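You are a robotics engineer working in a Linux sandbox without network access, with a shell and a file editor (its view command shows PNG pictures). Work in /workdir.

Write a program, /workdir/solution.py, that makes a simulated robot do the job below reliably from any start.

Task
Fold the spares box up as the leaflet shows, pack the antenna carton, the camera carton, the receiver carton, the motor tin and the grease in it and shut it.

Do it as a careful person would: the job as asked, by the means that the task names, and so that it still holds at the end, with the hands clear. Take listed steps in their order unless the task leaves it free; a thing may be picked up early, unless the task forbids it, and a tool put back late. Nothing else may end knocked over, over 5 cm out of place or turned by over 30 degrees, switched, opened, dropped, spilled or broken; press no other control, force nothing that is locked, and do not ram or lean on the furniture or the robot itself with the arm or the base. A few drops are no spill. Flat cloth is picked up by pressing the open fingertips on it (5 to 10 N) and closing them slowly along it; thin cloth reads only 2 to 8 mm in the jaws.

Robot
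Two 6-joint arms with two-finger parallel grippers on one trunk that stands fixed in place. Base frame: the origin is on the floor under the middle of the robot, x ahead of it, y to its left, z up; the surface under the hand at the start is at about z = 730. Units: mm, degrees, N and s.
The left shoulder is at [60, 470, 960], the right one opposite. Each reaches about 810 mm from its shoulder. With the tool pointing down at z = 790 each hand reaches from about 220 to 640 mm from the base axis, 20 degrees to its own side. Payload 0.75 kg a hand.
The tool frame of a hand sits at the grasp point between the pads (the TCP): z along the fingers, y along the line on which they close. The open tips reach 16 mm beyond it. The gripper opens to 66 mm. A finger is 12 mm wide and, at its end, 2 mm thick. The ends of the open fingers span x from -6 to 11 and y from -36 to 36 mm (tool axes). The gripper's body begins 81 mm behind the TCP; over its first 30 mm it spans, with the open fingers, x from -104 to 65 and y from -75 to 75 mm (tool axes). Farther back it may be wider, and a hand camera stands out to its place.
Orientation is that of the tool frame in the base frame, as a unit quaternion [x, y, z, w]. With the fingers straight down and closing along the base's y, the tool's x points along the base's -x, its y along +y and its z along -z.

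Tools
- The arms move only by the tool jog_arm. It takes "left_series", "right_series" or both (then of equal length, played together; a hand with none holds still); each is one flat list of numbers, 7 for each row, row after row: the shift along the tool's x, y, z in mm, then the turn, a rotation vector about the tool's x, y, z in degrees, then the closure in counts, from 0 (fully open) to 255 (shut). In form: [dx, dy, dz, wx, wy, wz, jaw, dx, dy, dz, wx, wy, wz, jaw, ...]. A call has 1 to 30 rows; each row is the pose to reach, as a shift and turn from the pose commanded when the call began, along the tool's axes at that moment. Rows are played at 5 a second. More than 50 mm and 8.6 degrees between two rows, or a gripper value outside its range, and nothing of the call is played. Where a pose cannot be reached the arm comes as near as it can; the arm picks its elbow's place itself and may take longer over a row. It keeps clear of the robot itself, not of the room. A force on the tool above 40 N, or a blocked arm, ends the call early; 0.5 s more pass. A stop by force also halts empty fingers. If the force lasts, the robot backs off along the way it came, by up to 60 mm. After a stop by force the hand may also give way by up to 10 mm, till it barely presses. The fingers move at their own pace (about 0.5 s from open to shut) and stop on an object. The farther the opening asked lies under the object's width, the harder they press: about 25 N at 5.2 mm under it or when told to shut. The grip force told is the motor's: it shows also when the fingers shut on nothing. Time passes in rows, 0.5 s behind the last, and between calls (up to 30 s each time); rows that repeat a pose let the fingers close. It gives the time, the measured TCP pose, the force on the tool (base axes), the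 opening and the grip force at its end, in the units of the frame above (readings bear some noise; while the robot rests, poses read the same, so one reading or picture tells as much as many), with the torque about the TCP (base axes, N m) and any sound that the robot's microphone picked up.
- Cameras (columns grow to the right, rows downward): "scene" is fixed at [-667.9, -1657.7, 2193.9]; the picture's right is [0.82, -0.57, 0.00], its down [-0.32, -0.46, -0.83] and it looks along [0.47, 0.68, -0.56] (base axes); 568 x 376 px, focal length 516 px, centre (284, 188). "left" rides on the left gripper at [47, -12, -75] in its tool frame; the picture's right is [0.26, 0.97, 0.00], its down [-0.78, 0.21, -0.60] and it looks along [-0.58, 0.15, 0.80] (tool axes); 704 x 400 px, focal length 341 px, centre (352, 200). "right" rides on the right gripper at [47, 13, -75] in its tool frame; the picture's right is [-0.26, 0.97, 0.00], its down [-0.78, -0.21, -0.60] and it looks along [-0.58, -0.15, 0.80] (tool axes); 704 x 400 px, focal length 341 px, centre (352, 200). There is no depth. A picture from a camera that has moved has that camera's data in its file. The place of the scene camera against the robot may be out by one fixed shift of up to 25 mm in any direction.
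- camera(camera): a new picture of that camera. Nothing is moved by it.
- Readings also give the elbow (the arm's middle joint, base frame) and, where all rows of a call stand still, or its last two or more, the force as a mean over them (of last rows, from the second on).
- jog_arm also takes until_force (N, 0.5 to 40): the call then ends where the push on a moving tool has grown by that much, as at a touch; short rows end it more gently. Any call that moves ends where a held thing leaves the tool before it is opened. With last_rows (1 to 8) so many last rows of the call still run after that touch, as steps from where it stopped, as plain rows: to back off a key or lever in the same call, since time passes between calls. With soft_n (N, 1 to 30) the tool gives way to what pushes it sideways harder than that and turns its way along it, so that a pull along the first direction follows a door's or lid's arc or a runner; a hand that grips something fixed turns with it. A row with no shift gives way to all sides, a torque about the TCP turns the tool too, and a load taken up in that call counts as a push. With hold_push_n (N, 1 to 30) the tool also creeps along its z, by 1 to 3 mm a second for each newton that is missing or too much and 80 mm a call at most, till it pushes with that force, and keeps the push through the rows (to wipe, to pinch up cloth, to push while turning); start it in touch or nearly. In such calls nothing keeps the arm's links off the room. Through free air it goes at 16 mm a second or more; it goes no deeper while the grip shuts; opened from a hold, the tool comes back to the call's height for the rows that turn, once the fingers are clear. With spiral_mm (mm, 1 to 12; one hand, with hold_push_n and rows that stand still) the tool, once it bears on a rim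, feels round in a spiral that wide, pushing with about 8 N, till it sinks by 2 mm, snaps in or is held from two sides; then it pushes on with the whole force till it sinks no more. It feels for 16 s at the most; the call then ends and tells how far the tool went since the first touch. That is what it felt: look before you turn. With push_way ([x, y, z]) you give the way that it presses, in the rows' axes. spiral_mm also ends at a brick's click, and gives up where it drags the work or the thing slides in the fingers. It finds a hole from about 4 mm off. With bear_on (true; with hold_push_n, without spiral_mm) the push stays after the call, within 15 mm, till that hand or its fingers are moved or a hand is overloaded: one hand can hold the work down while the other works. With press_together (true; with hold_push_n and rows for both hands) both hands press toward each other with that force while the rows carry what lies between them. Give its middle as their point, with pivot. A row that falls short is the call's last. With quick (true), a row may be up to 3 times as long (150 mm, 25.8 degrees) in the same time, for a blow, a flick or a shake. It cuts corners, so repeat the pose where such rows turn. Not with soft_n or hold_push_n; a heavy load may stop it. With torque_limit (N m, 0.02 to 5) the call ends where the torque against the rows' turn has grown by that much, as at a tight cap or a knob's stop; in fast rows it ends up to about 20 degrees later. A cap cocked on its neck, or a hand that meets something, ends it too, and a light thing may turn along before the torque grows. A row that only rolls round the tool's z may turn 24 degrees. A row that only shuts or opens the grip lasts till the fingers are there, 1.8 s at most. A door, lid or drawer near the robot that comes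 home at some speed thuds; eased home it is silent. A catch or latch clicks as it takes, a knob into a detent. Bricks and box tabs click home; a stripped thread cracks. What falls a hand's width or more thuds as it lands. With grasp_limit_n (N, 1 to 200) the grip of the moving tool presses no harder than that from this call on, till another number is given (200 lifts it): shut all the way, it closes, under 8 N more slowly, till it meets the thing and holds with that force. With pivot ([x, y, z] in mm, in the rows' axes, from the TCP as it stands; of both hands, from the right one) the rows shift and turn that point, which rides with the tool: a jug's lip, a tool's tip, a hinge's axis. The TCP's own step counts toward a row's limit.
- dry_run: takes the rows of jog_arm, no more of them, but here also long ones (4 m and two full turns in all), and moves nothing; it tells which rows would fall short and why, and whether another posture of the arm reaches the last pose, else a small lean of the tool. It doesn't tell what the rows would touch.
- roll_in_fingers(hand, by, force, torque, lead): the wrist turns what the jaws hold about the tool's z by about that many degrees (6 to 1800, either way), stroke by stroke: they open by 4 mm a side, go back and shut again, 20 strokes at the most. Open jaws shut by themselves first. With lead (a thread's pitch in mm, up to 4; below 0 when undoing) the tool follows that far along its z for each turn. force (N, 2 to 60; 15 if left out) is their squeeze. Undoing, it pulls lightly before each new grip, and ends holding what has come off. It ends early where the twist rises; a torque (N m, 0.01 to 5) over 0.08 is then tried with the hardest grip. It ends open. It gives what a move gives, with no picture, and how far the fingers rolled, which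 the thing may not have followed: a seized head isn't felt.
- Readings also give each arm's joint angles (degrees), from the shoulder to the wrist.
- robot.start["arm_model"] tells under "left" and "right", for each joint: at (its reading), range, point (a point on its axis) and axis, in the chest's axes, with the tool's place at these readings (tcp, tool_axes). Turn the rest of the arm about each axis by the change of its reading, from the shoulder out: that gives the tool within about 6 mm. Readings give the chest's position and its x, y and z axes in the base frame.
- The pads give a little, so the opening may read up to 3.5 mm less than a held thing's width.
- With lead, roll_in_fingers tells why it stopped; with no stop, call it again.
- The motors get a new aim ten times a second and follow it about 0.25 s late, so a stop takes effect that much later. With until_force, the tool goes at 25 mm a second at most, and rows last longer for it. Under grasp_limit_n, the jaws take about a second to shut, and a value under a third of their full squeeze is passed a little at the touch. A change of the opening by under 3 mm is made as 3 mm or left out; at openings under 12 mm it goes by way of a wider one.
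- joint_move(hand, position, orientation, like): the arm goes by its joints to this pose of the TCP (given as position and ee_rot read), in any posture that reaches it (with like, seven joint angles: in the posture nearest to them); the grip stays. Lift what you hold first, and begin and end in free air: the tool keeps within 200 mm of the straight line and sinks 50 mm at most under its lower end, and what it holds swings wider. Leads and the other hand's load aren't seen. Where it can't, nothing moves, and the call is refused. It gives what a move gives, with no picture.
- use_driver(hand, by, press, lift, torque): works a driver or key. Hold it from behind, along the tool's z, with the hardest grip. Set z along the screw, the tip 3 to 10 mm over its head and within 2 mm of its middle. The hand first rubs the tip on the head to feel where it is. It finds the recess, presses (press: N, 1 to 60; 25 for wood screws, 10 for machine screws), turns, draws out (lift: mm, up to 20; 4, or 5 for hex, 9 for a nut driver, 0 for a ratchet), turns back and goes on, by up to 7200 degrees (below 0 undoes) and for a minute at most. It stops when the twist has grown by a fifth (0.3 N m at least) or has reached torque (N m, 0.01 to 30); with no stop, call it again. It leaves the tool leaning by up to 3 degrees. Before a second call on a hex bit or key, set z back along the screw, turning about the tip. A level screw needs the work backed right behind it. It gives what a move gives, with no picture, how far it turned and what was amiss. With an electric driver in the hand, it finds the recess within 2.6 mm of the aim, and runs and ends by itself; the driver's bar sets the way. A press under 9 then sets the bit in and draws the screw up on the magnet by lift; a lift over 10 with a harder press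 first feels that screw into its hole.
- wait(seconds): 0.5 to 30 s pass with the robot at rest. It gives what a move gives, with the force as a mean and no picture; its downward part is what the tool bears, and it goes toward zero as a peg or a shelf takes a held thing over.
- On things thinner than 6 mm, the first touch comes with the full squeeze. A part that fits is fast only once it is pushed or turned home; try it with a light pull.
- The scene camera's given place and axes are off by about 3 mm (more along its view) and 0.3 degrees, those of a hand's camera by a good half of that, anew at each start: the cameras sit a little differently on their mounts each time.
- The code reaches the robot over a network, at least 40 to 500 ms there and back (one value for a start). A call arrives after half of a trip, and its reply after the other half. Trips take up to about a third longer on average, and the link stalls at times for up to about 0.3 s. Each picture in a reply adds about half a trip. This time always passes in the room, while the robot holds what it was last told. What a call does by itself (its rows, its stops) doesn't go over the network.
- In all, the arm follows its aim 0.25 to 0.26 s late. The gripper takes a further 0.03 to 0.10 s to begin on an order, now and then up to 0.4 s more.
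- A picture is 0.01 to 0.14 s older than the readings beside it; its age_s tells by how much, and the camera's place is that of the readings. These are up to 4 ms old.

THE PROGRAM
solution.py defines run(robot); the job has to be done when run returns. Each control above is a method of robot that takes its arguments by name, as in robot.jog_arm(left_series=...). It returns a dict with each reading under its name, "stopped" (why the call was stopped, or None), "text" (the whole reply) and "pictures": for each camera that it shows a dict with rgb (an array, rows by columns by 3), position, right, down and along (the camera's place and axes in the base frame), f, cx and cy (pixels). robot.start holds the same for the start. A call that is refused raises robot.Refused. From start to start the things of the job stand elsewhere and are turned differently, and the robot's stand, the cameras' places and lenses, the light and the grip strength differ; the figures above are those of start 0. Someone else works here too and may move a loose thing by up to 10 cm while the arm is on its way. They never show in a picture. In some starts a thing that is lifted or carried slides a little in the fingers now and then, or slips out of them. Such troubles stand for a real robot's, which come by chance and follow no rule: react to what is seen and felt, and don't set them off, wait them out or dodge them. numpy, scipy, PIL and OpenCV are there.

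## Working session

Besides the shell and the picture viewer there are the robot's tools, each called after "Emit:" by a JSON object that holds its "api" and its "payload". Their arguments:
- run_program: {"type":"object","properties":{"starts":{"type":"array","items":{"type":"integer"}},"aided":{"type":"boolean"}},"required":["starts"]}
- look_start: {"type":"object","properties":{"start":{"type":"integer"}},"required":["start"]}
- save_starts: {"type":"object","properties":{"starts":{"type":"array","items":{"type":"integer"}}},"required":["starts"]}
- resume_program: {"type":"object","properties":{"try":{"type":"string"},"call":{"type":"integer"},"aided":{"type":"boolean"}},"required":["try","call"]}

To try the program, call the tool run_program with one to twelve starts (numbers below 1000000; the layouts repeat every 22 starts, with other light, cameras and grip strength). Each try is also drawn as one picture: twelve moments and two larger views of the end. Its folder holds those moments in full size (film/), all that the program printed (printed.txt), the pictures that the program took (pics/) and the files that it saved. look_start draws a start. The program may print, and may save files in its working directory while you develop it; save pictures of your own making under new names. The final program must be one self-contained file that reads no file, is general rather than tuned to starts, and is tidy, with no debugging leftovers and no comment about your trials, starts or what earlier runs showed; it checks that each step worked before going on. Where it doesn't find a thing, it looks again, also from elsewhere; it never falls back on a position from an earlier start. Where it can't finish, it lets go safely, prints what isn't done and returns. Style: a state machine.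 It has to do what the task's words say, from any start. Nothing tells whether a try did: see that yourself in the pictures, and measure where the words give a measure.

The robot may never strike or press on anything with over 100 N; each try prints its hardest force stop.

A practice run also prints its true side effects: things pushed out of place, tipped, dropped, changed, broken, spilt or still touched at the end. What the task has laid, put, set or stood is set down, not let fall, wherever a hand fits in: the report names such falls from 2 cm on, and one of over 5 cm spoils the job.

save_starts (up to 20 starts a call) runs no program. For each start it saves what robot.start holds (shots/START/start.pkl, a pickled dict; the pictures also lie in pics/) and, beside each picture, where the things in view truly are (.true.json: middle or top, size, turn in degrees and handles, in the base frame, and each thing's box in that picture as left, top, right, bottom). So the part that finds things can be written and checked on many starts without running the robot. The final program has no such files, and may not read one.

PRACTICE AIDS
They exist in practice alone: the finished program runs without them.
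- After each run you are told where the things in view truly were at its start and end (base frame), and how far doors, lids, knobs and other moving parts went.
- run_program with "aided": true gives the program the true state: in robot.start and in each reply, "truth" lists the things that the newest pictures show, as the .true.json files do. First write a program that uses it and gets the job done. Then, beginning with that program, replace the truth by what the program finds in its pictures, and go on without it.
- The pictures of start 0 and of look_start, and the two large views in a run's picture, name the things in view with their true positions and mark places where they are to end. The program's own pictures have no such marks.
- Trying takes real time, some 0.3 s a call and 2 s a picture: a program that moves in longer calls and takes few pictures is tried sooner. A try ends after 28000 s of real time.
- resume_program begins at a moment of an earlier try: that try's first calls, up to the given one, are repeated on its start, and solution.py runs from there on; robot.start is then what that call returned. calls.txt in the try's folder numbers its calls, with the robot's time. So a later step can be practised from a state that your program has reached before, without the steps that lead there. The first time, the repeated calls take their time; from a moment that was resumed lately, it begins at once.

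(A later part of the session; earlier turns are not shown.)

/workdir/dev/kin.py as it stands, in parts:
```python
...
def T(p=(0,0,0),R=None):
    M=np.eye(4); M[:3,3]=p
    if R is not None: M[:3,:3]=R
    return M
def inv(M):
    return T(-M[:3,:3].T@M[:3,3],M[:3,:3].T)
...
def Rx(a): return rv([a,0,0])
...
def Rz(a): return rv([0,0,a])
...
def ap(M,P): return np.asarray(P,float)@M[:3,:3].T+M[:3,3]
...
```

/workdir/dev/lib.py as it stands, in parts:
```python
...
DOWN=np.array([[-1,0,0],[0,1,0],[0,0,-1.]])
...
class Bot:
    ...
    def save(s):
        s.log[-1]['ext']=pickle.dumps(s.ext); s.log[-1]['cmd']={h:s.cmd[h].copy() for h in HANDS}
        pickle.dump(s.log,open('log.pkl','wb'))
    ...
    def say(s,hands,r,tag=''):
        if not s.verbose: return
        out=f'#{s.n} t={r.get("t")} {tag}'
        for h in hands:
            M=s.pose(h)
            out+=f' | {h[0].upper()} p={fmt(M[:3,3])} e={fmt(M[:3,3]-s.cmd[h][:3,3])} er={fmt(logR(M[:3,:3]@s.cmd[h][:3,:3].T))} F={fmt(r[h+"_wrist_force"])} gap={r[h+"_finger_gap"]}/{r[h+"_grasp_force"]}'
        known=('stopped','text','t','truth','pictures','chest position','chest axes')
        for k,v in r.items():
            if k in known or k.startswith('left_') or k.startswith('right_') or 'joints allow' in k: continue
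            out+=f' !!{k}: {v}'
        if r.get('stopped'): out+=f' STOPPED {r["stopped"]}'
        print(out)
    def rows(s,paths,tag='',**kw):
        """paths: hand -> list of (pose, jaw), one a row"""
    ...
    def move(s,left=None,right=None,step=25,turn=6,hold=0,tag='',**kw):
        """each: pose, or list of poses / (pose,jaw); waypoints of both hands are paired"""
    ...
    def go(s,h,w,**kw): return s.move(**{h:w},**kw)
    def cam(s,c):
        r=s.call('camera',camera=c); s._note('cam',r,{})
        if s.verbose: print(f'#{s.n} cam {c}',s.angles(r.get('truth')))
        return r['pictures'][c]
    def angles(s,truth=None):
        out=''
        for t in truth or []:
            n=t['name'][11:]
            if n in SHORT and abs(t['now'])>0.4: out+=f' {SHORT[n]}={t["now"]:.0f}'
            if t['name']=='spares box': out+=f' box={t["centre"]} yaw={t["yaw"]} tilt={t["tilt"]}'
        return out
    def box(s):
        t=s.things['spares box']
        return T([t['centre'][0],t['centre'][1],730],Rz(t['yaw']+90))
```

Emit:
{"api": "run_program", "payload": {"starts": [6], "aided": true}}

```text
start 6: the program ran to its end; ended at 32 s after 22 calls; force stops 0; side effects: none; picture: runs/004_start6/film.png
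truly, at the start (base frame, mm): spares box middle [322.0, 60.0, 731.0], turned -90.0 degrees; antenna carton middle [547.0, -234.0, 740.0], turned 53.0 degrees; spares box inside top [324.0, 60.0, 733.0], turned -90.0 degrees; camera carton middle [442.0, 286.0, 740.0], turned 54.0 degrees; receiver carton middle [334.0, 242.0, 739.0], turned 167.0 degrees; motor tin middle [316.0, -153.0, 741.0], turned -92.0 degrees; grease middle [427.0, -118.0, 740.0], turned 28.0 degrees; spares box right side middle [321.0, -49.0, 731.0], turned to 0.0 degrees (shut 90.0, open 0.0); spares box right back ear middle [405.0, -50.0, 731.0], turned to 0.0 degrees (shut 90.0, open 0.0); spares box right front ear middle [235.0, -49.0, 731.0], turned to -0.0 degrees (shut 90.0, open 0.0); spares box left side middle [323.0, 169.0, 731.0], turned to 0.0 degrees (shut 90.0, open 0.0); spares box left back ear middle [406.0, 168.0, 731.0], turned to 0.0 degrees (shut 90.0, open 0.0); spares box right lid wing middle [487.0, -40.0, 731.0], turned to 0.0 degrees (shut 90.0, open 0.0); spares box left front ear middle [236.0, 169.0, 731.0], turned to -0.0 degrees (shut 90.0, open 0.0); spares box back wall middle [406.0, 59.0, 731.0], turned to -0.0 degrees (shut 90.0, open 0.0); spares box left lid wing middle [489.0, 157.0, 731.0], turned to 0.0 degrees (shut 90.0, open 0.0)
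truly, at the end (base frame, mm): spares box middle [322.0, 60.0, 731.0], turned -90.0 degrees; antenna carton middle [547.0, -234.0, 740.0], turned 53.0 degrees; spares box inside top [324.0, 60.0, 733.0], turned -90.0 degrees; camera carton middle [442.0, 286.0, 740.0], turned 54.0 degrees; receiver carton middle [334.0, 242.0, 739.0], turned 167.0 degrees; motor tin middle [316.0, -153.0, 741.0], turned -92.0 degrees; grease middle [427.0, -118.0, 740.0], turned 28.0 degrees; race tray middle [268.0, -380.0, 742.0], turned -90.0 degrees; spares box left side middle [323.0, 169.0, 731.0], turned to 0.0 degrees (shut 90.0, open 0.0); spares box left back ear middle [406.0, 168.0, 731.0], turned to 0.0 degrees (shut 90.0, open 0.0); spares box left front ear middle [236.0, 169.0, 731.0], turned to -0.0 degrees (shut 90.0, open 0.0); spares box left lid wing middle [489.0, 157.0, 731.0], turned to 0.0 degrees (shut 90.0, open 0.0); spares box right side middle [321.0, -49.0, 731.0], turned to 0.0 degrees (shut 90.0, open 0.0); spares box back wall middle [406.0, 59.0, 731.0], turned to -0.0 degrees (shut 90.0, open 0.0); spares box front wall middle [238.0, 60.0, 731.0], turned to -0.0 degrees (shut 90.0, open 0.0); spares box right back ear middle [405.0, -50.0, 731.0], turned to 0.0 degrees (shut 90.0, open 0.0)
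truly, parts that move: spares box right side turns from 90 (shut) to 0 (open) degrees: 0 at the start, 0 to 0 on the way, 0 at the end; spares box right back ear turns from 90 (shut) to 0 (open) degrees: 0 at the start, 0 to 0 on the way, 0 at the end; spares box right front ear turns from 90 (shut) to 0 (open) degrees: -0 at the start, -0 to -0 on the way, -0 at the end; spares box left side turns from 90 (shut) to 0 (open) degrees: 0 at the start, 0 to 0 on the way, 0 at the end; spares box left back ear turns from 90 (shut) to 0 (open) degrees: 0 at the start, 0 to 0 on the way, 0 at the end; spares box right lid wing turns from 90 (shut) to 0 (open) degrees: 0 at the start, 0 to 0 on the way, 0 at the end; spares box left front ear turns from 90 (shut) to 0 (open) degrees: -0 at the start, -0 to -0 on the way, -0 at the end; spares box back wall turns from 90 (shut) to 0 (open) degrees: -0 at the start, -0 to -0 on the way, -0 at the end
#1 t=2.7  | L p=[587.8 230.1 960.1] e=[-2.2 0.1 0.1] er=[0.1 0.6 0.1] F=[-11.1 6.1 -2.6] gap=65.9/0.1
#2 cam left  box=[322.0, 60.0, 731.0] yaw=-90.0 tilt=0
#3 t=4.2  | L p=[600.1 170.6 954.0] e=[0.1 0.6 4.0] er=[-0.1 0.2 0.4] F=[-0.6 0.6 2.0] gap=65.9/0.1
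#4 cam left  box=[322.0, 60.0, 731.0] yaw=-90.0 tilt=0
#5 t=8.4  | L p=[332.1 397.5 999.3] e=[2.1 -2.5 -0.7] er=[-0.5 0.1 -0.1] F=[6.8 -2.3 1.4] gap=65.9/0.1 | R p=[557.1 -171.5 949.6] e=[-2.9 -1.5 -0.4] er=[0.0 0.7 -0.1] F=[-8.3 -5.3 -1.0] gap=65.9/0.0
#6 t=10.2  | R p=[580.3 -65.8 949.9] e=[-9.7 -45.8 -0.1] er=[-0.0 0.4 3.4] F=[-2.7 -3.1 0.3] gap=65.9/0.0 !!right hand out of reach, approached as far as the arm can: row 5 (row 5: the arm is stretched; short by 5.0 mm and 0.0 degrees)
#7 cam right  box=[322.0, 60.0, 731.0] yaw=-90.0 tilt=0
#8 t=14.6  | R p=[329.5 -397.9 997.1] e=[-0.5 2.1 -2.9] er=[0.5 -0.5 -0.3] F=[6.2 2.3 0.8] gap=65.9/0.1
#9 t=17.5  | L p=[299.7 152.4 999.0] e=[-0.3 2.4 -1.0] er=[0.1 -0.3 0.1] F=[-5.9 5.4 -2.8] gap=65.9/0.0
#10 cam left  box=[322.0, 60.0, 731.0] yaw=-90.0 tilt=0
#11 t=19.4  | L p=[242.7 170.2 896.7] e=[2.7 0.2 -3.3] er=[0.9 -0.0 0.2] F=[5.5 -6.1 -2.2] gap=65.9/0.1
#12 cam left  box=[322.0, 60.0, 731.0] yaw=-90.0 tilt=0
#13 t=21.8  | L p=[399.1 170.2 900.6] e=[-0.9 0.2 0.6] er=[0.2 0.2 -0.0] F=[-8.8 4.8 -0.4] gap=65.9/0.1
#14 cam left  box=[322.0, 60.0, 731.0] yaw=-90.0 tilt=0
#15 t=23.5  | L p=[479.0 169.7 901.5] e=[-1.0 -0.3 1.5] er=[-0.2 0.2 0.1] F=[-10.1 6.5 -1.6] gap=65.9/0.1
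#16 cam left  box=[322.0, 60.0, 731.0] yaw=-90.0 tilt=0
#17 t=26.6  | L p=[301.1 199.1 895.2] e=[1.1 -0.9 -4.8] er=[0.5 0.3 0.4] F=[5.4 -6.0 -1.3] gap=65.9/0.0
#18 cam left  box=[322.0, 60.0, 731.0] yaw=-90.0 tilt=0
#19 t=28.5  | L p=[417.9 200.4 901.0] e=[-2.1 0.4 1.0] er=[-0.2 0.2 0.3] F=[-6.5 4.9 -0.6] gap=65.9/0.1
#20 cam left  box=[322.0, 60.0, 731.0] yaw=-90.0 tilt=0
#21 t=31.6  | L p=[331.7 398.3 999.5] e=[1.7 -1.7 -0.5] er=[-0.2 0.1 -0.0] F=[5.8 -2.1 1.4] gap=65.9/0.0
#22 cam scene  box=[322.0, 60.0, 731.0] yaw=-90.0 tilt=0
```

```bash
cd /workdir; cat > dev/v.py <<'E'
import sys,glob,cv2,numpy as np
# usage: v.py run [n ...] ; montage of hand/scene pictures, hand ones turned upright
run=glob.glob(f'/workdir/runs/{int(sys.argv[1]):03d}_*')[0]
a=sys.argv[2:]; sc=1.0; cols=2
if a and a[0].startswith('s='): sc=float(a.pop(0)[2:])
if a and a[0].startswith('c='): cols=int(a.pop(0)[2:])
fs=sorted(glob.glob(run+'/im_*.png'))
if a: fs=[f for n in a for f in fs if int(f.split('im_')[-1][:3])==int(n)]
else: fs=[f for f in fs if 'im_000' not in f]
ims=[]
for f in fs:
    im=cv2.imread(f)
    if 'scene' not in f: im=im[::-1,::-1]
    c=np.zeros((400,704,3),np.uint8); c[:im.shape[0],:im.shape[1]]=im
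    c=cv2.resize(c,None,fx=sc,fy=sc,interpolation=cv2.INTER_AREA if sc<1 else cv2.INTER_CUBIC)
    cv2.putText(c,f.split('im_')[-1][:-4],(3,14),0,0.5,(0,255,255),1); ims.append(c)
cols=min(cols,len(ims))
while len(ims)%cols: ims.append(np.zeros_like(ims[0]))
cv2.imwrite('/workdir/dev/v.png',np.vstack([np.hstack(ims[i:i+cols]) for i in range(0,len(ims),cols)]))
E
python3 -c "
import cv2,numpy as np
a=cv2.imread('runs/004_start6/im_004_left.png')[::-1,::-1]; b=cv2.imread('runs/004_start6/im_007_right.png')[::-1,::-1]
cv2.imwrite('dev/v2.png',cv2.resize(np.hstack([a[:330,130:600],b[:330,100:570]]),None,fx=2,fy=2,interpolation=cv2.INTER_CUBIC))
"; python3 dev/v.py 4 10 12 14 16 18 20
```

```text
(no output)
```

View /workdir/dev/v2.png

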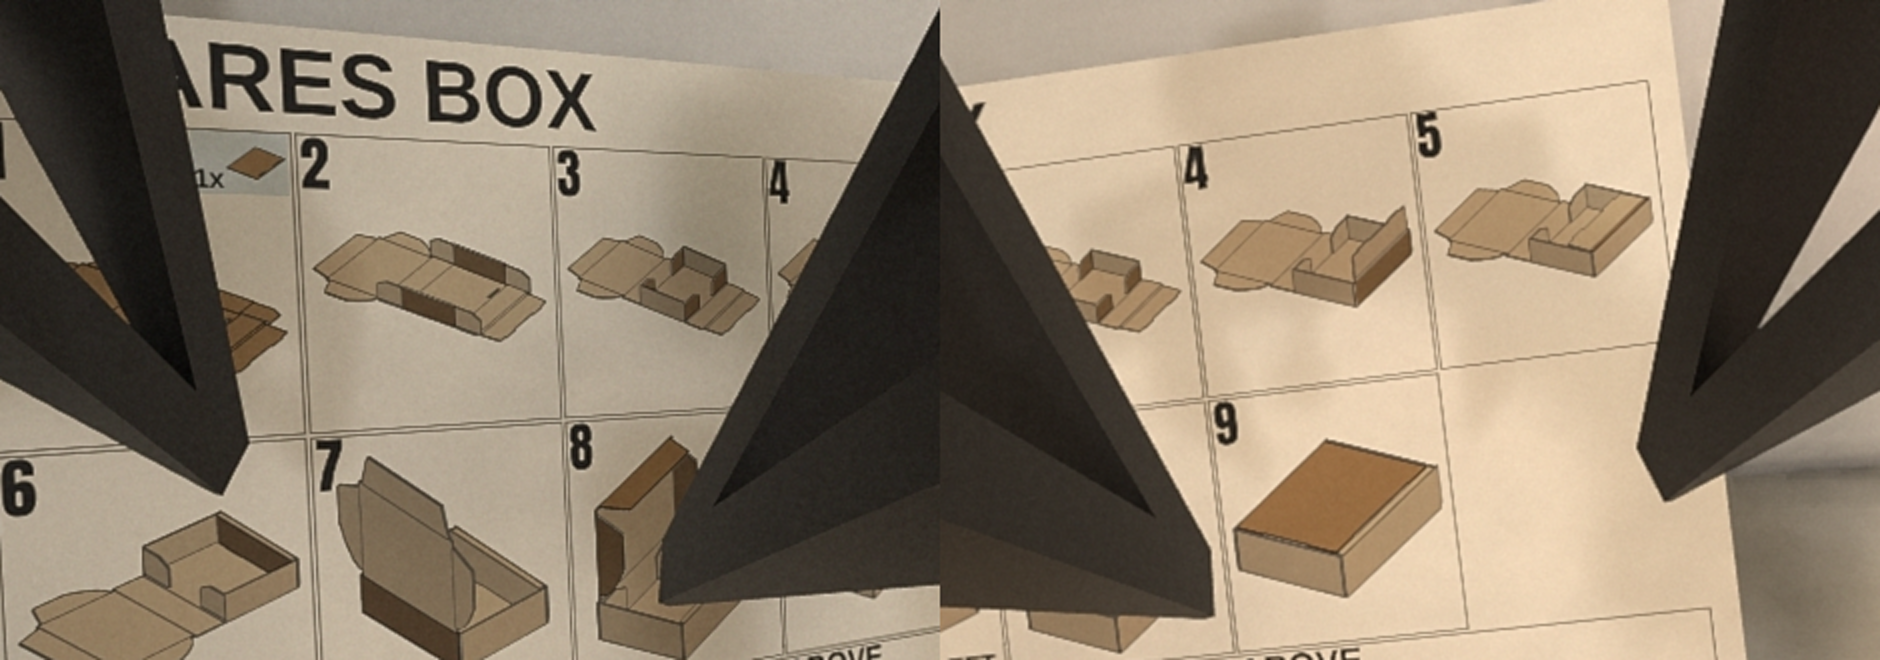

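View /workdir/dev/v.png

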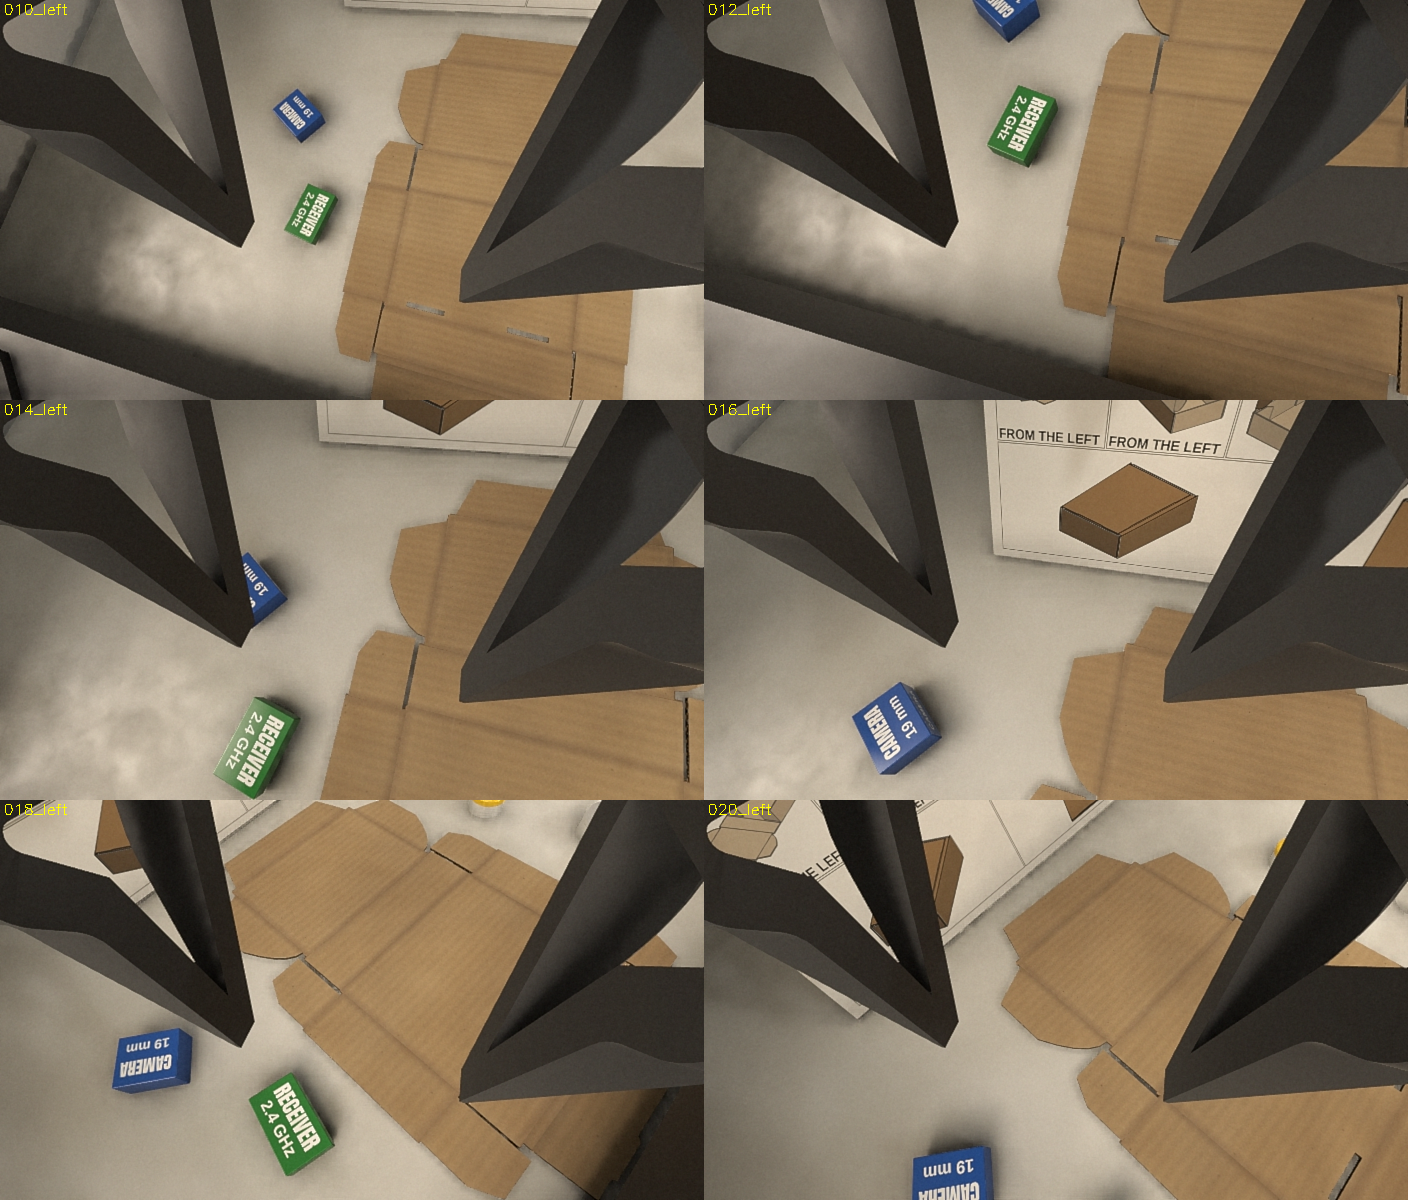

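```bash
cd /workdir; cat > dev/vis0.py <<'E'
import pickle,glob,cv2,numpy as np
from kin import *
def load(run):
    d=glob.glob(f'/workdir/runs/{int(run):03d}_*')[0]
    return pickle.load(open(d+'/log.pkl','rb'))
def pic(L,n,c=None):
    e=[e for e in L if e['n']==n][0]
    c=c or list(e['pics'])[0]
    p=dict(e['pics'][c]); p['rgb']=cv2.imread(p['file'])[...,::-1].copy(); p['name']=c
    return p,e
def campose(p):
    R=np.array([p['right'],p['down'],p['along']]).T
    U,_,V=np.linalg.svd(R)
    return T(p['position'],U@V)
def proj(p,C,P):
    q=ap(inv(C),P); return np.stack([p['cx']+p['f']*q[...,0]/q[...,2],p['cy']+p['f']*q[...,1]/q[...,2]],-1)
def boxof(e):
    t=e['things']['spares box']; return T([t['centre'][0],t['centre'][1],730],Rz(t['yaw']+90))
def rect(p,C,B,z=3,ur=(-180,280),vr=(-150,150),s=2):
    u=np.arange(ur[0],ur[1],1/s); v=np.arange(vr[1],vr[0],-1/s)
    U,V=np.meshgrid(u,v); P=ap(B,np.stack([U,V,0*U+z],-1))
    x=proj(p,C,P).astype(np.float32)-0.5
    return cv2.remap(p['rgb'],x[...,0],x[...,1],cv2.INTER_CUBIC)
E
cd dev; python3 -c "
from vis0 import *
L=load(4); ims=[]
for n in [10,18,20,22]:
    p,e=pic(L,n); im=rect(p,campose(p),boxof(e),s=1.8)
    for u in (-61.5,62,107.3,220): cv2.line(im,(int((u+180)*1.8),0),(int((u+180)*1.8),999),(0,255,0),1)
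    for v in (-86,86): cv2.line(im,(0,int((150-v)*1.8)),(999,int((150-v)*1.8)),(0,255,0),1)
    ims.append(im[...,::-1])
cv2.imwrite('v.png',np.vstack([np.hstack(ims[:2]),np.hstack(ims[2:])]))
p,e=pic(L,10); print(inv(T(e['last']['left_position'],Rot.from_quat(e['last']['left_ee_rot']).as_matrix()))@campose(p))
p,e=pic(L,7); print(inv(T(e['last']['right_position'],Rot.from_quat(e['last']['right_ee_rot']).as_matrix()))@campose(p),p['f'])
"
```

```text
[[ 2.56197458e-01 -7.77286161e-01 -5.74620820e-01  4.64963706e+01]
 [ 9.66618299e-01  2.03889506e-01  1.55171300e-01 -1.33743134e+01]
 [-3.45334850e-03 -5.95193493e-01  8.03575000e-01 -7.53994381e+01]
 [ 0.00000000e+00  0.00000000e+00  0.00000000e+00  1.00000000e+00]]
[[-2.56960505e-01 -7.74841803e-01 -5.77573787e-01  4.71377983e+01]
 [ 9.66421897e-01 -2.06098518e-01 -1.53466990e-01  1.20165895e+01]
 [-1.24462092e-04 -5.97614910e-01  8.01783265e-01 -7.58827355e+01]
 [ 0.00000000e+00  0.00000000e+00  0.00000000e+00  1.00000000e+00]] 340.6
```

View /workdir/dev/v.png

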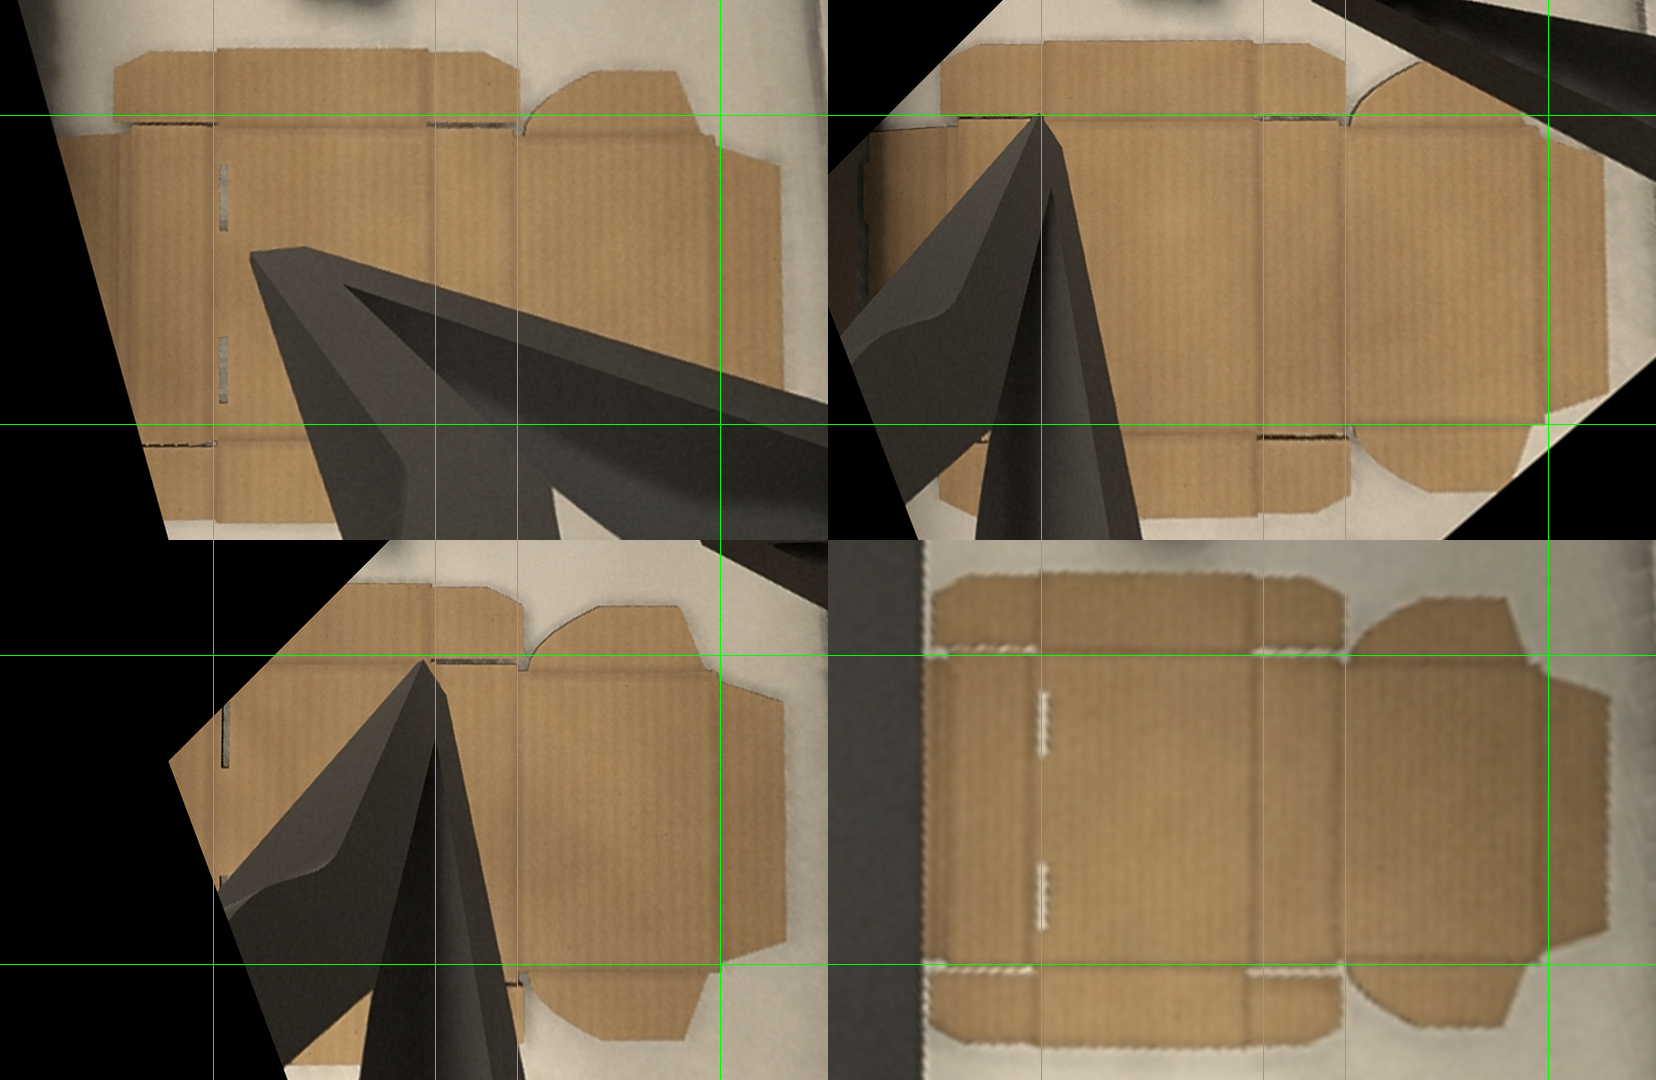

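```bash
cd /workdir; python3 - <<'E'
s=open('dev/lib.py').read()
s=s.replace("""        if r.get('stopped'): out+=f' STOPPED {r["stopped"]}'
""","""        if r.get('stopped'): out+=f' STOPPED {r["stopped"]}'
        out+=s.angles(r.get('truth'))
""")
s+='''
def tip(p,R,off=(2.5,0,16)):
    """tool pose that puts the tool point off at p"""
    return T(np.asarray(p,float)-R@np.asarray(off,float),R)
'''
open('dev/lib.py','w').write(s)
E
cat > solution.py <<'E'
import sys; sys.path.insert(0,'/workdir/dev')
from lib import *
def run(robot):
    b=Bot(robot)
    try:
        B=b.box(); P=lambda u,v,z: ap(B,[u,v,z])
        RL=Rx(-25)@DOWN
        RR=Rx(20)@DOWN; off=(2.5,-33,16)
        b.move(left=(tip(P(0,50,60),RL),255),right=(tip(P(0,-150,60),RR,off),0))
        b.cam('right'); b.cam('scene')
        b.go('left',tip(P(0,50,15),RL))
        for z in (8,4,0,-4,-8): b.go('left',tip(P(0,50,z),RL),tag=f'z{z}')
        for z in (15,8,4,0,-4): b.go('right',tip(P(0,-150,z),RR,off),tag=f'z{z}')
        b.cam('right')
        for v in (-140,-134,-128,-122): b.go('right',tip(P(0,v,-3),RR,off),tag=f'v{v}',step=3)
        b.cam('right')
        for a in (10,20,30,45,60,75,90):
            r=38; 
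            b.go('right',tip(P(0,-86-r*np.cos(np.radians(a)),r*np.sin(np.radians(a))),RR,off),tag=f'a{a}',step=3)
            if a in (20,45,90): b.cam('right')
        b.cam('scene')
    finally: b.save()
E
```

```text
(no output)
```

Emit:
{"api": "run_program", "payload": {"starts": [6], "aided": true}}

```text
start 6: the program ran to its end; ended at 30 s after 31 calls; force stops 0; side effects: spares box is still touched; spares box right side is still touched; picture: runs/005_start6/film.png
truly, at the start (base frame, mm): spares box middle [322.0, 60.0, 731.0], turned -90.0 degrees; antenna carton middle [547.0, -234.0, 740.0], turned 53.0 degrees; spares box inside top [324.0, 60.0, 733.0], turned -90.0 degrees; camera carton middle [442.0, 286.0, 740.0], turned 54.0 degrees; receiver carton middle [334.0, 242.0, 739.0], turned 167.0 degrees; motor tin middle [316.0, -153.0, 741.0], turned -92.0 degrees; grease middle [427.0, -118.0, 740.0], turned 28.0 degrees; spares box right side middle [321.0, -49.0, 731.0], turned to 0.0 degrees (shut 90.0, open 0.0); spares box right back ear middle [405.0, -50.0, 731.0], turned to 0.0 degrees (shut 90.0, open 0.0); spares box right front ear middle [235.0, -49.0, 731.0], turned to -0.0 degrees (shut 90.0, open 0.0); spares box left side middle [323.0, 169.0, 731.0], turned to 0.0 degrees (shut 90.0, open 0.0); spares box left back ear middle [406.0, 168.0, 731.0], turned to 0.0 degrees (shut 90.0, open 0.0); spares box right lid wing middle [487.0, -40.0, 731.0], turned to 0.0 degrees (shut 90.0, open 0.0); spares box left front ear middle [236.0, 169.0, 731.0], turned to -0.0 degrees (shut 90.0, open 0.0); spares box back wall middle [406.0, 59.0, 731.0], turned to -0.0 degrees (shut 90.0, open 0.0);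 spares box left lid wing middle [489.0, 157.0, 731.0], turned to 0.0 degrees (shut 90.0, open 0.0)
truly, at the end (base frame, mm): spares box middle [332.0, 61.0, 731.0], turned -87.0 degrees; antenna carton middle [547.0, -234.0, 740.0], turned 53.0 degrees; spares box inside top [334.0, 61.0, 733.0], turned -87.0 degrees; camera carton middle [442.0, 286.0, 740.0], turned 54.0 degrees; receiver carton middle [334.0, 242.0, 739.0], turned 167.0 degrees; motor tin middle [316.0, -153.0, 741.0], turned -92.0 degrees; grease middle [427.0, -118.0, 740.0], turned 28.0 degrees; spares box right side middle [337.0, -31.0, 753.0], turned to 75.6 degrees (shut 90.0, open 0.0); spares box left side middle [327.0, 170.0, 731.0], turned to 0.1 degrees (shut 90.0, open 0.0); spares box right back ear middle [420.0, -27.0, 753.0], turned to 0.0 degrees (shut 90.0, open 0.0); spares box back wall middle [417.0, 65.0, 731.0], turned to 0.1 degrees (shut 90.0, open 0.0); spares box left back ear middle [411.0, 174.0, 732.0], turned to 0.1 degrees (shut 90.0, open 0.0); spares box front wall middle [248.0, 58.0, 731.0], turned to 0.0 degrees (shut 90.0, open 0.0); spares box left front ear middle [241.0, 166.0, 732.0], turned to 0.0 degrees (shut 90.0, open 0.0); spares box right front ear middle [250.0, -35.0, 753.0], turned to -0.0 degrees (shut 90.0, open 0.0); spares box wall top middle [222.0, 56.0, 732.0], turned to -0.0 degrees (shut 90.0, open 0.0)
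truly, parts that move: spares box right side turns from 90 (shut) to 0 (open) degrees: 0 at the start, 0 to 75.6 on the way, 75.6 at the end; spares box right back ear turns from 90 (shut) to 0 (open) degrees: 0 at the start, 0 to 0 on the way, 0 at the end; spares box right front ear turns from 90 (shut) to 0 (open) degrees: -0 at the start, -0 to -0 on the way, -0 at the end; spares box left side turns from 90 (shut) to 0 (open) degrees: 0 at the start, 0 to 0.1 on the way, 0.1 at the end; spares box left back ear turns from 90 (shut) to 0 (open) degrees: 0 at the start, 0 to 0.1 on the way, 0.1 at the end; spares box right lid wing turns from 90 (shut) to 0 (open) degrees: 0 at the start, 0 to 0 on the way, 0 at the end; spares box left front ear turns from 90 (shut) to 0 (open) degrees: -0 at the start, -0 to -0 on the way, 0 at the end; spares box back wall turns from 90 (shut) to 0 (open) degrees: -0 at the start, -0 to 0.1 on the way, 0.1 at the end
4 765.2] e=[1.3 2.1 4.9] er=[0.3 -0.2 -0.2] F=[-0.9 -2.0 2.2] gap=65.9/0.1 box=[324.0, 57.0, 731.0] yaw=-90.0 tilt=0
#13 t=12.4 z0 | R p=[325.5 -62.4 760.8] e=[1.0 2.1 4.5] er=[0.4 -0.2 -0.2] F=[-0.7 -1.3 2.8] gap=65.9/0.0 box=[324.0, 57.0, 731.0] yaw=-90.0 tilt=0
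#14 t=13.3 z-4 | R p=[325.4 -62.7 757.3] e=[0.9 1.8 5.0] er=[0.4 -0.2 -0.2] F=[0.0 -0.7 2.1] gap=65.9/0.0 box=[324.0, 57.0, 731.0] yaw=-90.0 tilt=0
#15 cam right  box=[324.0, 57.0, 731.0] yaw=-90.0 tilt=0
#16 t=15.0 v-140 | R p=[327.6 -58.2 756.6] e=[3.1 -3.7 3.3] er=[0.1 0.1 -0.8] F=[-4.8 -7.1 4.7] gap=65.9/0.0 box=[324.0, 56.0, 731.0] yaw=-90.0 tilt=0
#17 t=16.1 v-134 | R p=[329.5 -52.9 756.7] e=[5.0 -4.4 3.4] er=[-0.1 0.1 -0.7] F=[-6.0 -10.2 7.8] gap=65.9/0.1 box=[324.0, 56.0, 731.0] yaw=-90.0 tilt=0
#18 t=17.2 v-128 | R p=[329.1 -49.1 756.4] e=[4.6 -6.6 3.1] er=[-0.3 0.2 -0.5] F=[-5.3 -10.8 8.3] gap=65.9/0.1 box=[324.0, 56.0, 731.0] yaw=-90.0 tilt=0
#19 t=18.3 v-122 | R p=[329.9 -48.4 755.9] e=[5.4 -11.9 2.6] er=[-1.0 0.7 -0.9] F=[-10.7 -19.7 15.6] gap=65.9/0.5 box=[324.0, 56.0, 731.0] yaw=-90.0 tilt=0
#20 cam right  box=[324.0, 56.0, 731.0] yaw=-90.0 tilt=0
#21 t=20.0 a10 | R p=[329.6 -48.4 755.9] e=[5.1 -10.5 -7.0] er=[-1.2 0.6 -0.6] F=[-1.5 -7.8 -0.6] gap=65.9/0.8 box=[324.0, 56.0, 731.0] yaw=-90.0 tilt=0
#22 t=21.3 a20 | R p=[329.5 -48.4 756.8] e=[5.0 -12.2 -12.5] er=[-1.6 0.8 -0.3] F=[0.2 -4.6 -5.7] gap=65.9/0.1 box=[324.0, 56.0, 731.0] yaw=-90.0 tilt=0 RS=2
#23 cam right  box=[324.0, 56.0, 731.0] yaw=-90.0 tilt=0 RS=2
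#24 t=22.8 a30 | R p=[329.4 -48.3 758.7] e=[4.9 -14.9 -16.6] er=[-1.9 1.0 -0.4] F=[0.2 -5.3 -6.3] gap=65.9/0.1 box=[324.0, 56.0, 731.0] yaw=-90.0 tilt=0 RS=4
#25 t=24.3 a45 | R p=[329.8 -46.9 762.4] e=[5.3 -19.6 -20.8] er=[-2.8 1.4 -0.6] F=[-0.1 -6.9 -7.4] gap=65.9/0.2 box=[324.0, 56.0, 731.0] yaw=-90.0 tilt=0 RS=9
#26 cam right  box=[324.0, 56.0, 731.0] yaw=-90.0 tilt=0 RS=9
#27 t=26.1 a60 | R p=[334.1 -43.9 769.2] e=[9.6 -24.4 -20.0] er=[-3.2 1.2 -0.5] F=[-1.8 -14.2 -3.6] gap=65.9/0.2 box=[327.0, 57.0, 731.0] yaw=-90.0 tilt=0 RS=19
#28 t=27.6 a75 | R p=[339.6 -37.8 777.8] e=[15.1 -27.5 -15.2] er=[-3.1 1.0 -1.0] F=[-5.3 -20.4 3.5] gap=66.1/0.2 box=[330.0, 59.0, 731.0] yaw=-88.0 tilt=0 RS=31
#29 t=29.1 a90 | R p=[343.6 -16.8 797.2] e=[19.1 -16.3 2.9] er=[-1.0 0.2 -1.9] F=[-1.8 -12.9 14.7] gap=65.9/0.6 box=[332.0, 61.0, 731.0] yaw=-87.0 tilt=0 RS=67
#30 cam right  box=[332.0, 61.0, 731.0] yaw=-87.0 tilt=0 RS=74
#31 cam scene  box=[332.0, 61.0, 731.0] yaw=-87.0 tilt=0 RS=76
```

```bash
cd /workdir; head -13 runs/005_start6/printed.txt; python3 dev/v.py 5 2 3 15 20 26 30
```

```text
#1 t=2.7  | L p=[328.4 115.2 810.4] e=[3.9 -1.6 5.9] er=[-0.1 -0.7 0.0] F=[1.1 0.1 2.6] gap=0.0/23.2 | R p=[325.3 -62.1 822.8] e=[0.8 2.4 6.5] er=[0.4 -0.4 0.2] F=[0.3 0.8 3.0] gap=65.9/0.1 box=[322.0, 60.0, 731.0] yaw=-90.0 tilt=0
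#2 cam right  box=[322.0, 60.0, 731.0] yaw=-90.0 tilt=0
#3 cam scene  box=[322.0, 60.0, 731.0] yaw=-90.0 tilt=0
#4 t=4.3  | L p=[327.4 115.2 764.0] e=[2.9 -1.6 4.5] er=[-0.1 -0.5 -0.0] F=[-0.1 -0.1 1.7] gap=0.0/23.5 box=[322.0, 60.0, 731.0] yaw=-90.0 tilt=0
#5 t=5.2 z8 | L p=[327.3 115.3 757.3] e=[2.8 -1.5 4.8] er=[-0.2 -0.4 0.1] F=[0.8 -0.4 2.3] gap=0.0/23.2 box=[322.0, 60.0, 731.0] yaw=-90.0 tilt=0
#6 t=6.0 z4 | L p=[326.1 116.2 751.9] e=[1.6 -0.6 3.4] er=[0.0 -0.2 0.0] F=[-1.9 0.9 3.2] gap=0.0/24.0 box=[322.0, 60.0, 731.0] yaw=-90.0 tilt=0
#7 t=6.9 z0 | L p=[326.1 116.3 748.1] e=[1.6 -0.5 3.6] er=[0.0 -0.2 0.0] F=[-1.8 1.7 4.1] gap=0.0/23.8 box=[322.0, 60.0, 731.0] yaw=-90.0 tilt=0
#8 t=7.8 z-4 | L p=[326.6 115.4 747.7] e=[2.1 -1.4 7.2] er=[-0.3 -0.4 0.2] F=[-4.9 6.0 11.8] gap=0.0/23.9 box=[323.0, 59.0, 731.0] yaw=-90.0 tilt=0
#9 t=8.7 z-8 | L p=[327.6 114.2 747.4] e=[3.1 -2.6 10.9] er=[-0.7 -0.5 0.2] F=[-6.6 8.2 18.9] gap=0.0/23.5 box=[323.0, 57.0, 731.0] yaw=-90.0 tilt=0
#10 t=9.8 z15 | R p=[326.2 -61.6 777.9] e=[1.7 2.9 6.6] er=[0.5 -0.5 -0.1] F=[0.7 1.1 2.2] gap=65.9/0.1 box=[323.0, 57.0, 731.0] yaw=-90.0 tilt=0
#11 t=10.6 z8 | R p=[325.5 -62.2 769.8] e=[1.0 2.3 5.5] er=[0.4 -0.3 -0.1] F=[0.0 0.0 2.6] gap=65.9/0.0 box=[324.0, 57.0, 731.0] yaw=-90.0 tilt=0
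#12 t=11.5 z4 | R p=[325.8 -62.4 765.2] e=[1.3 2.1 4.9] er=[0.3 -0.2 -0.2] F=[-0.9 -2.0 2.2] gap=65.9/0.1 box=[324.0, 57.0, 731.0] yaw=-90.0 tilt=0
#13 t=12.4 z0 | R p=[325.5 -62.4 760.8] e=[1.0 2.1 4.5] er=[0.4 -0.2 -0.2] F=[-0.7 -1.3 2.8] gap=65.9/0.0 box=[324.0, 57.0, 731.0] yaw=-90.0 tilt=0
```

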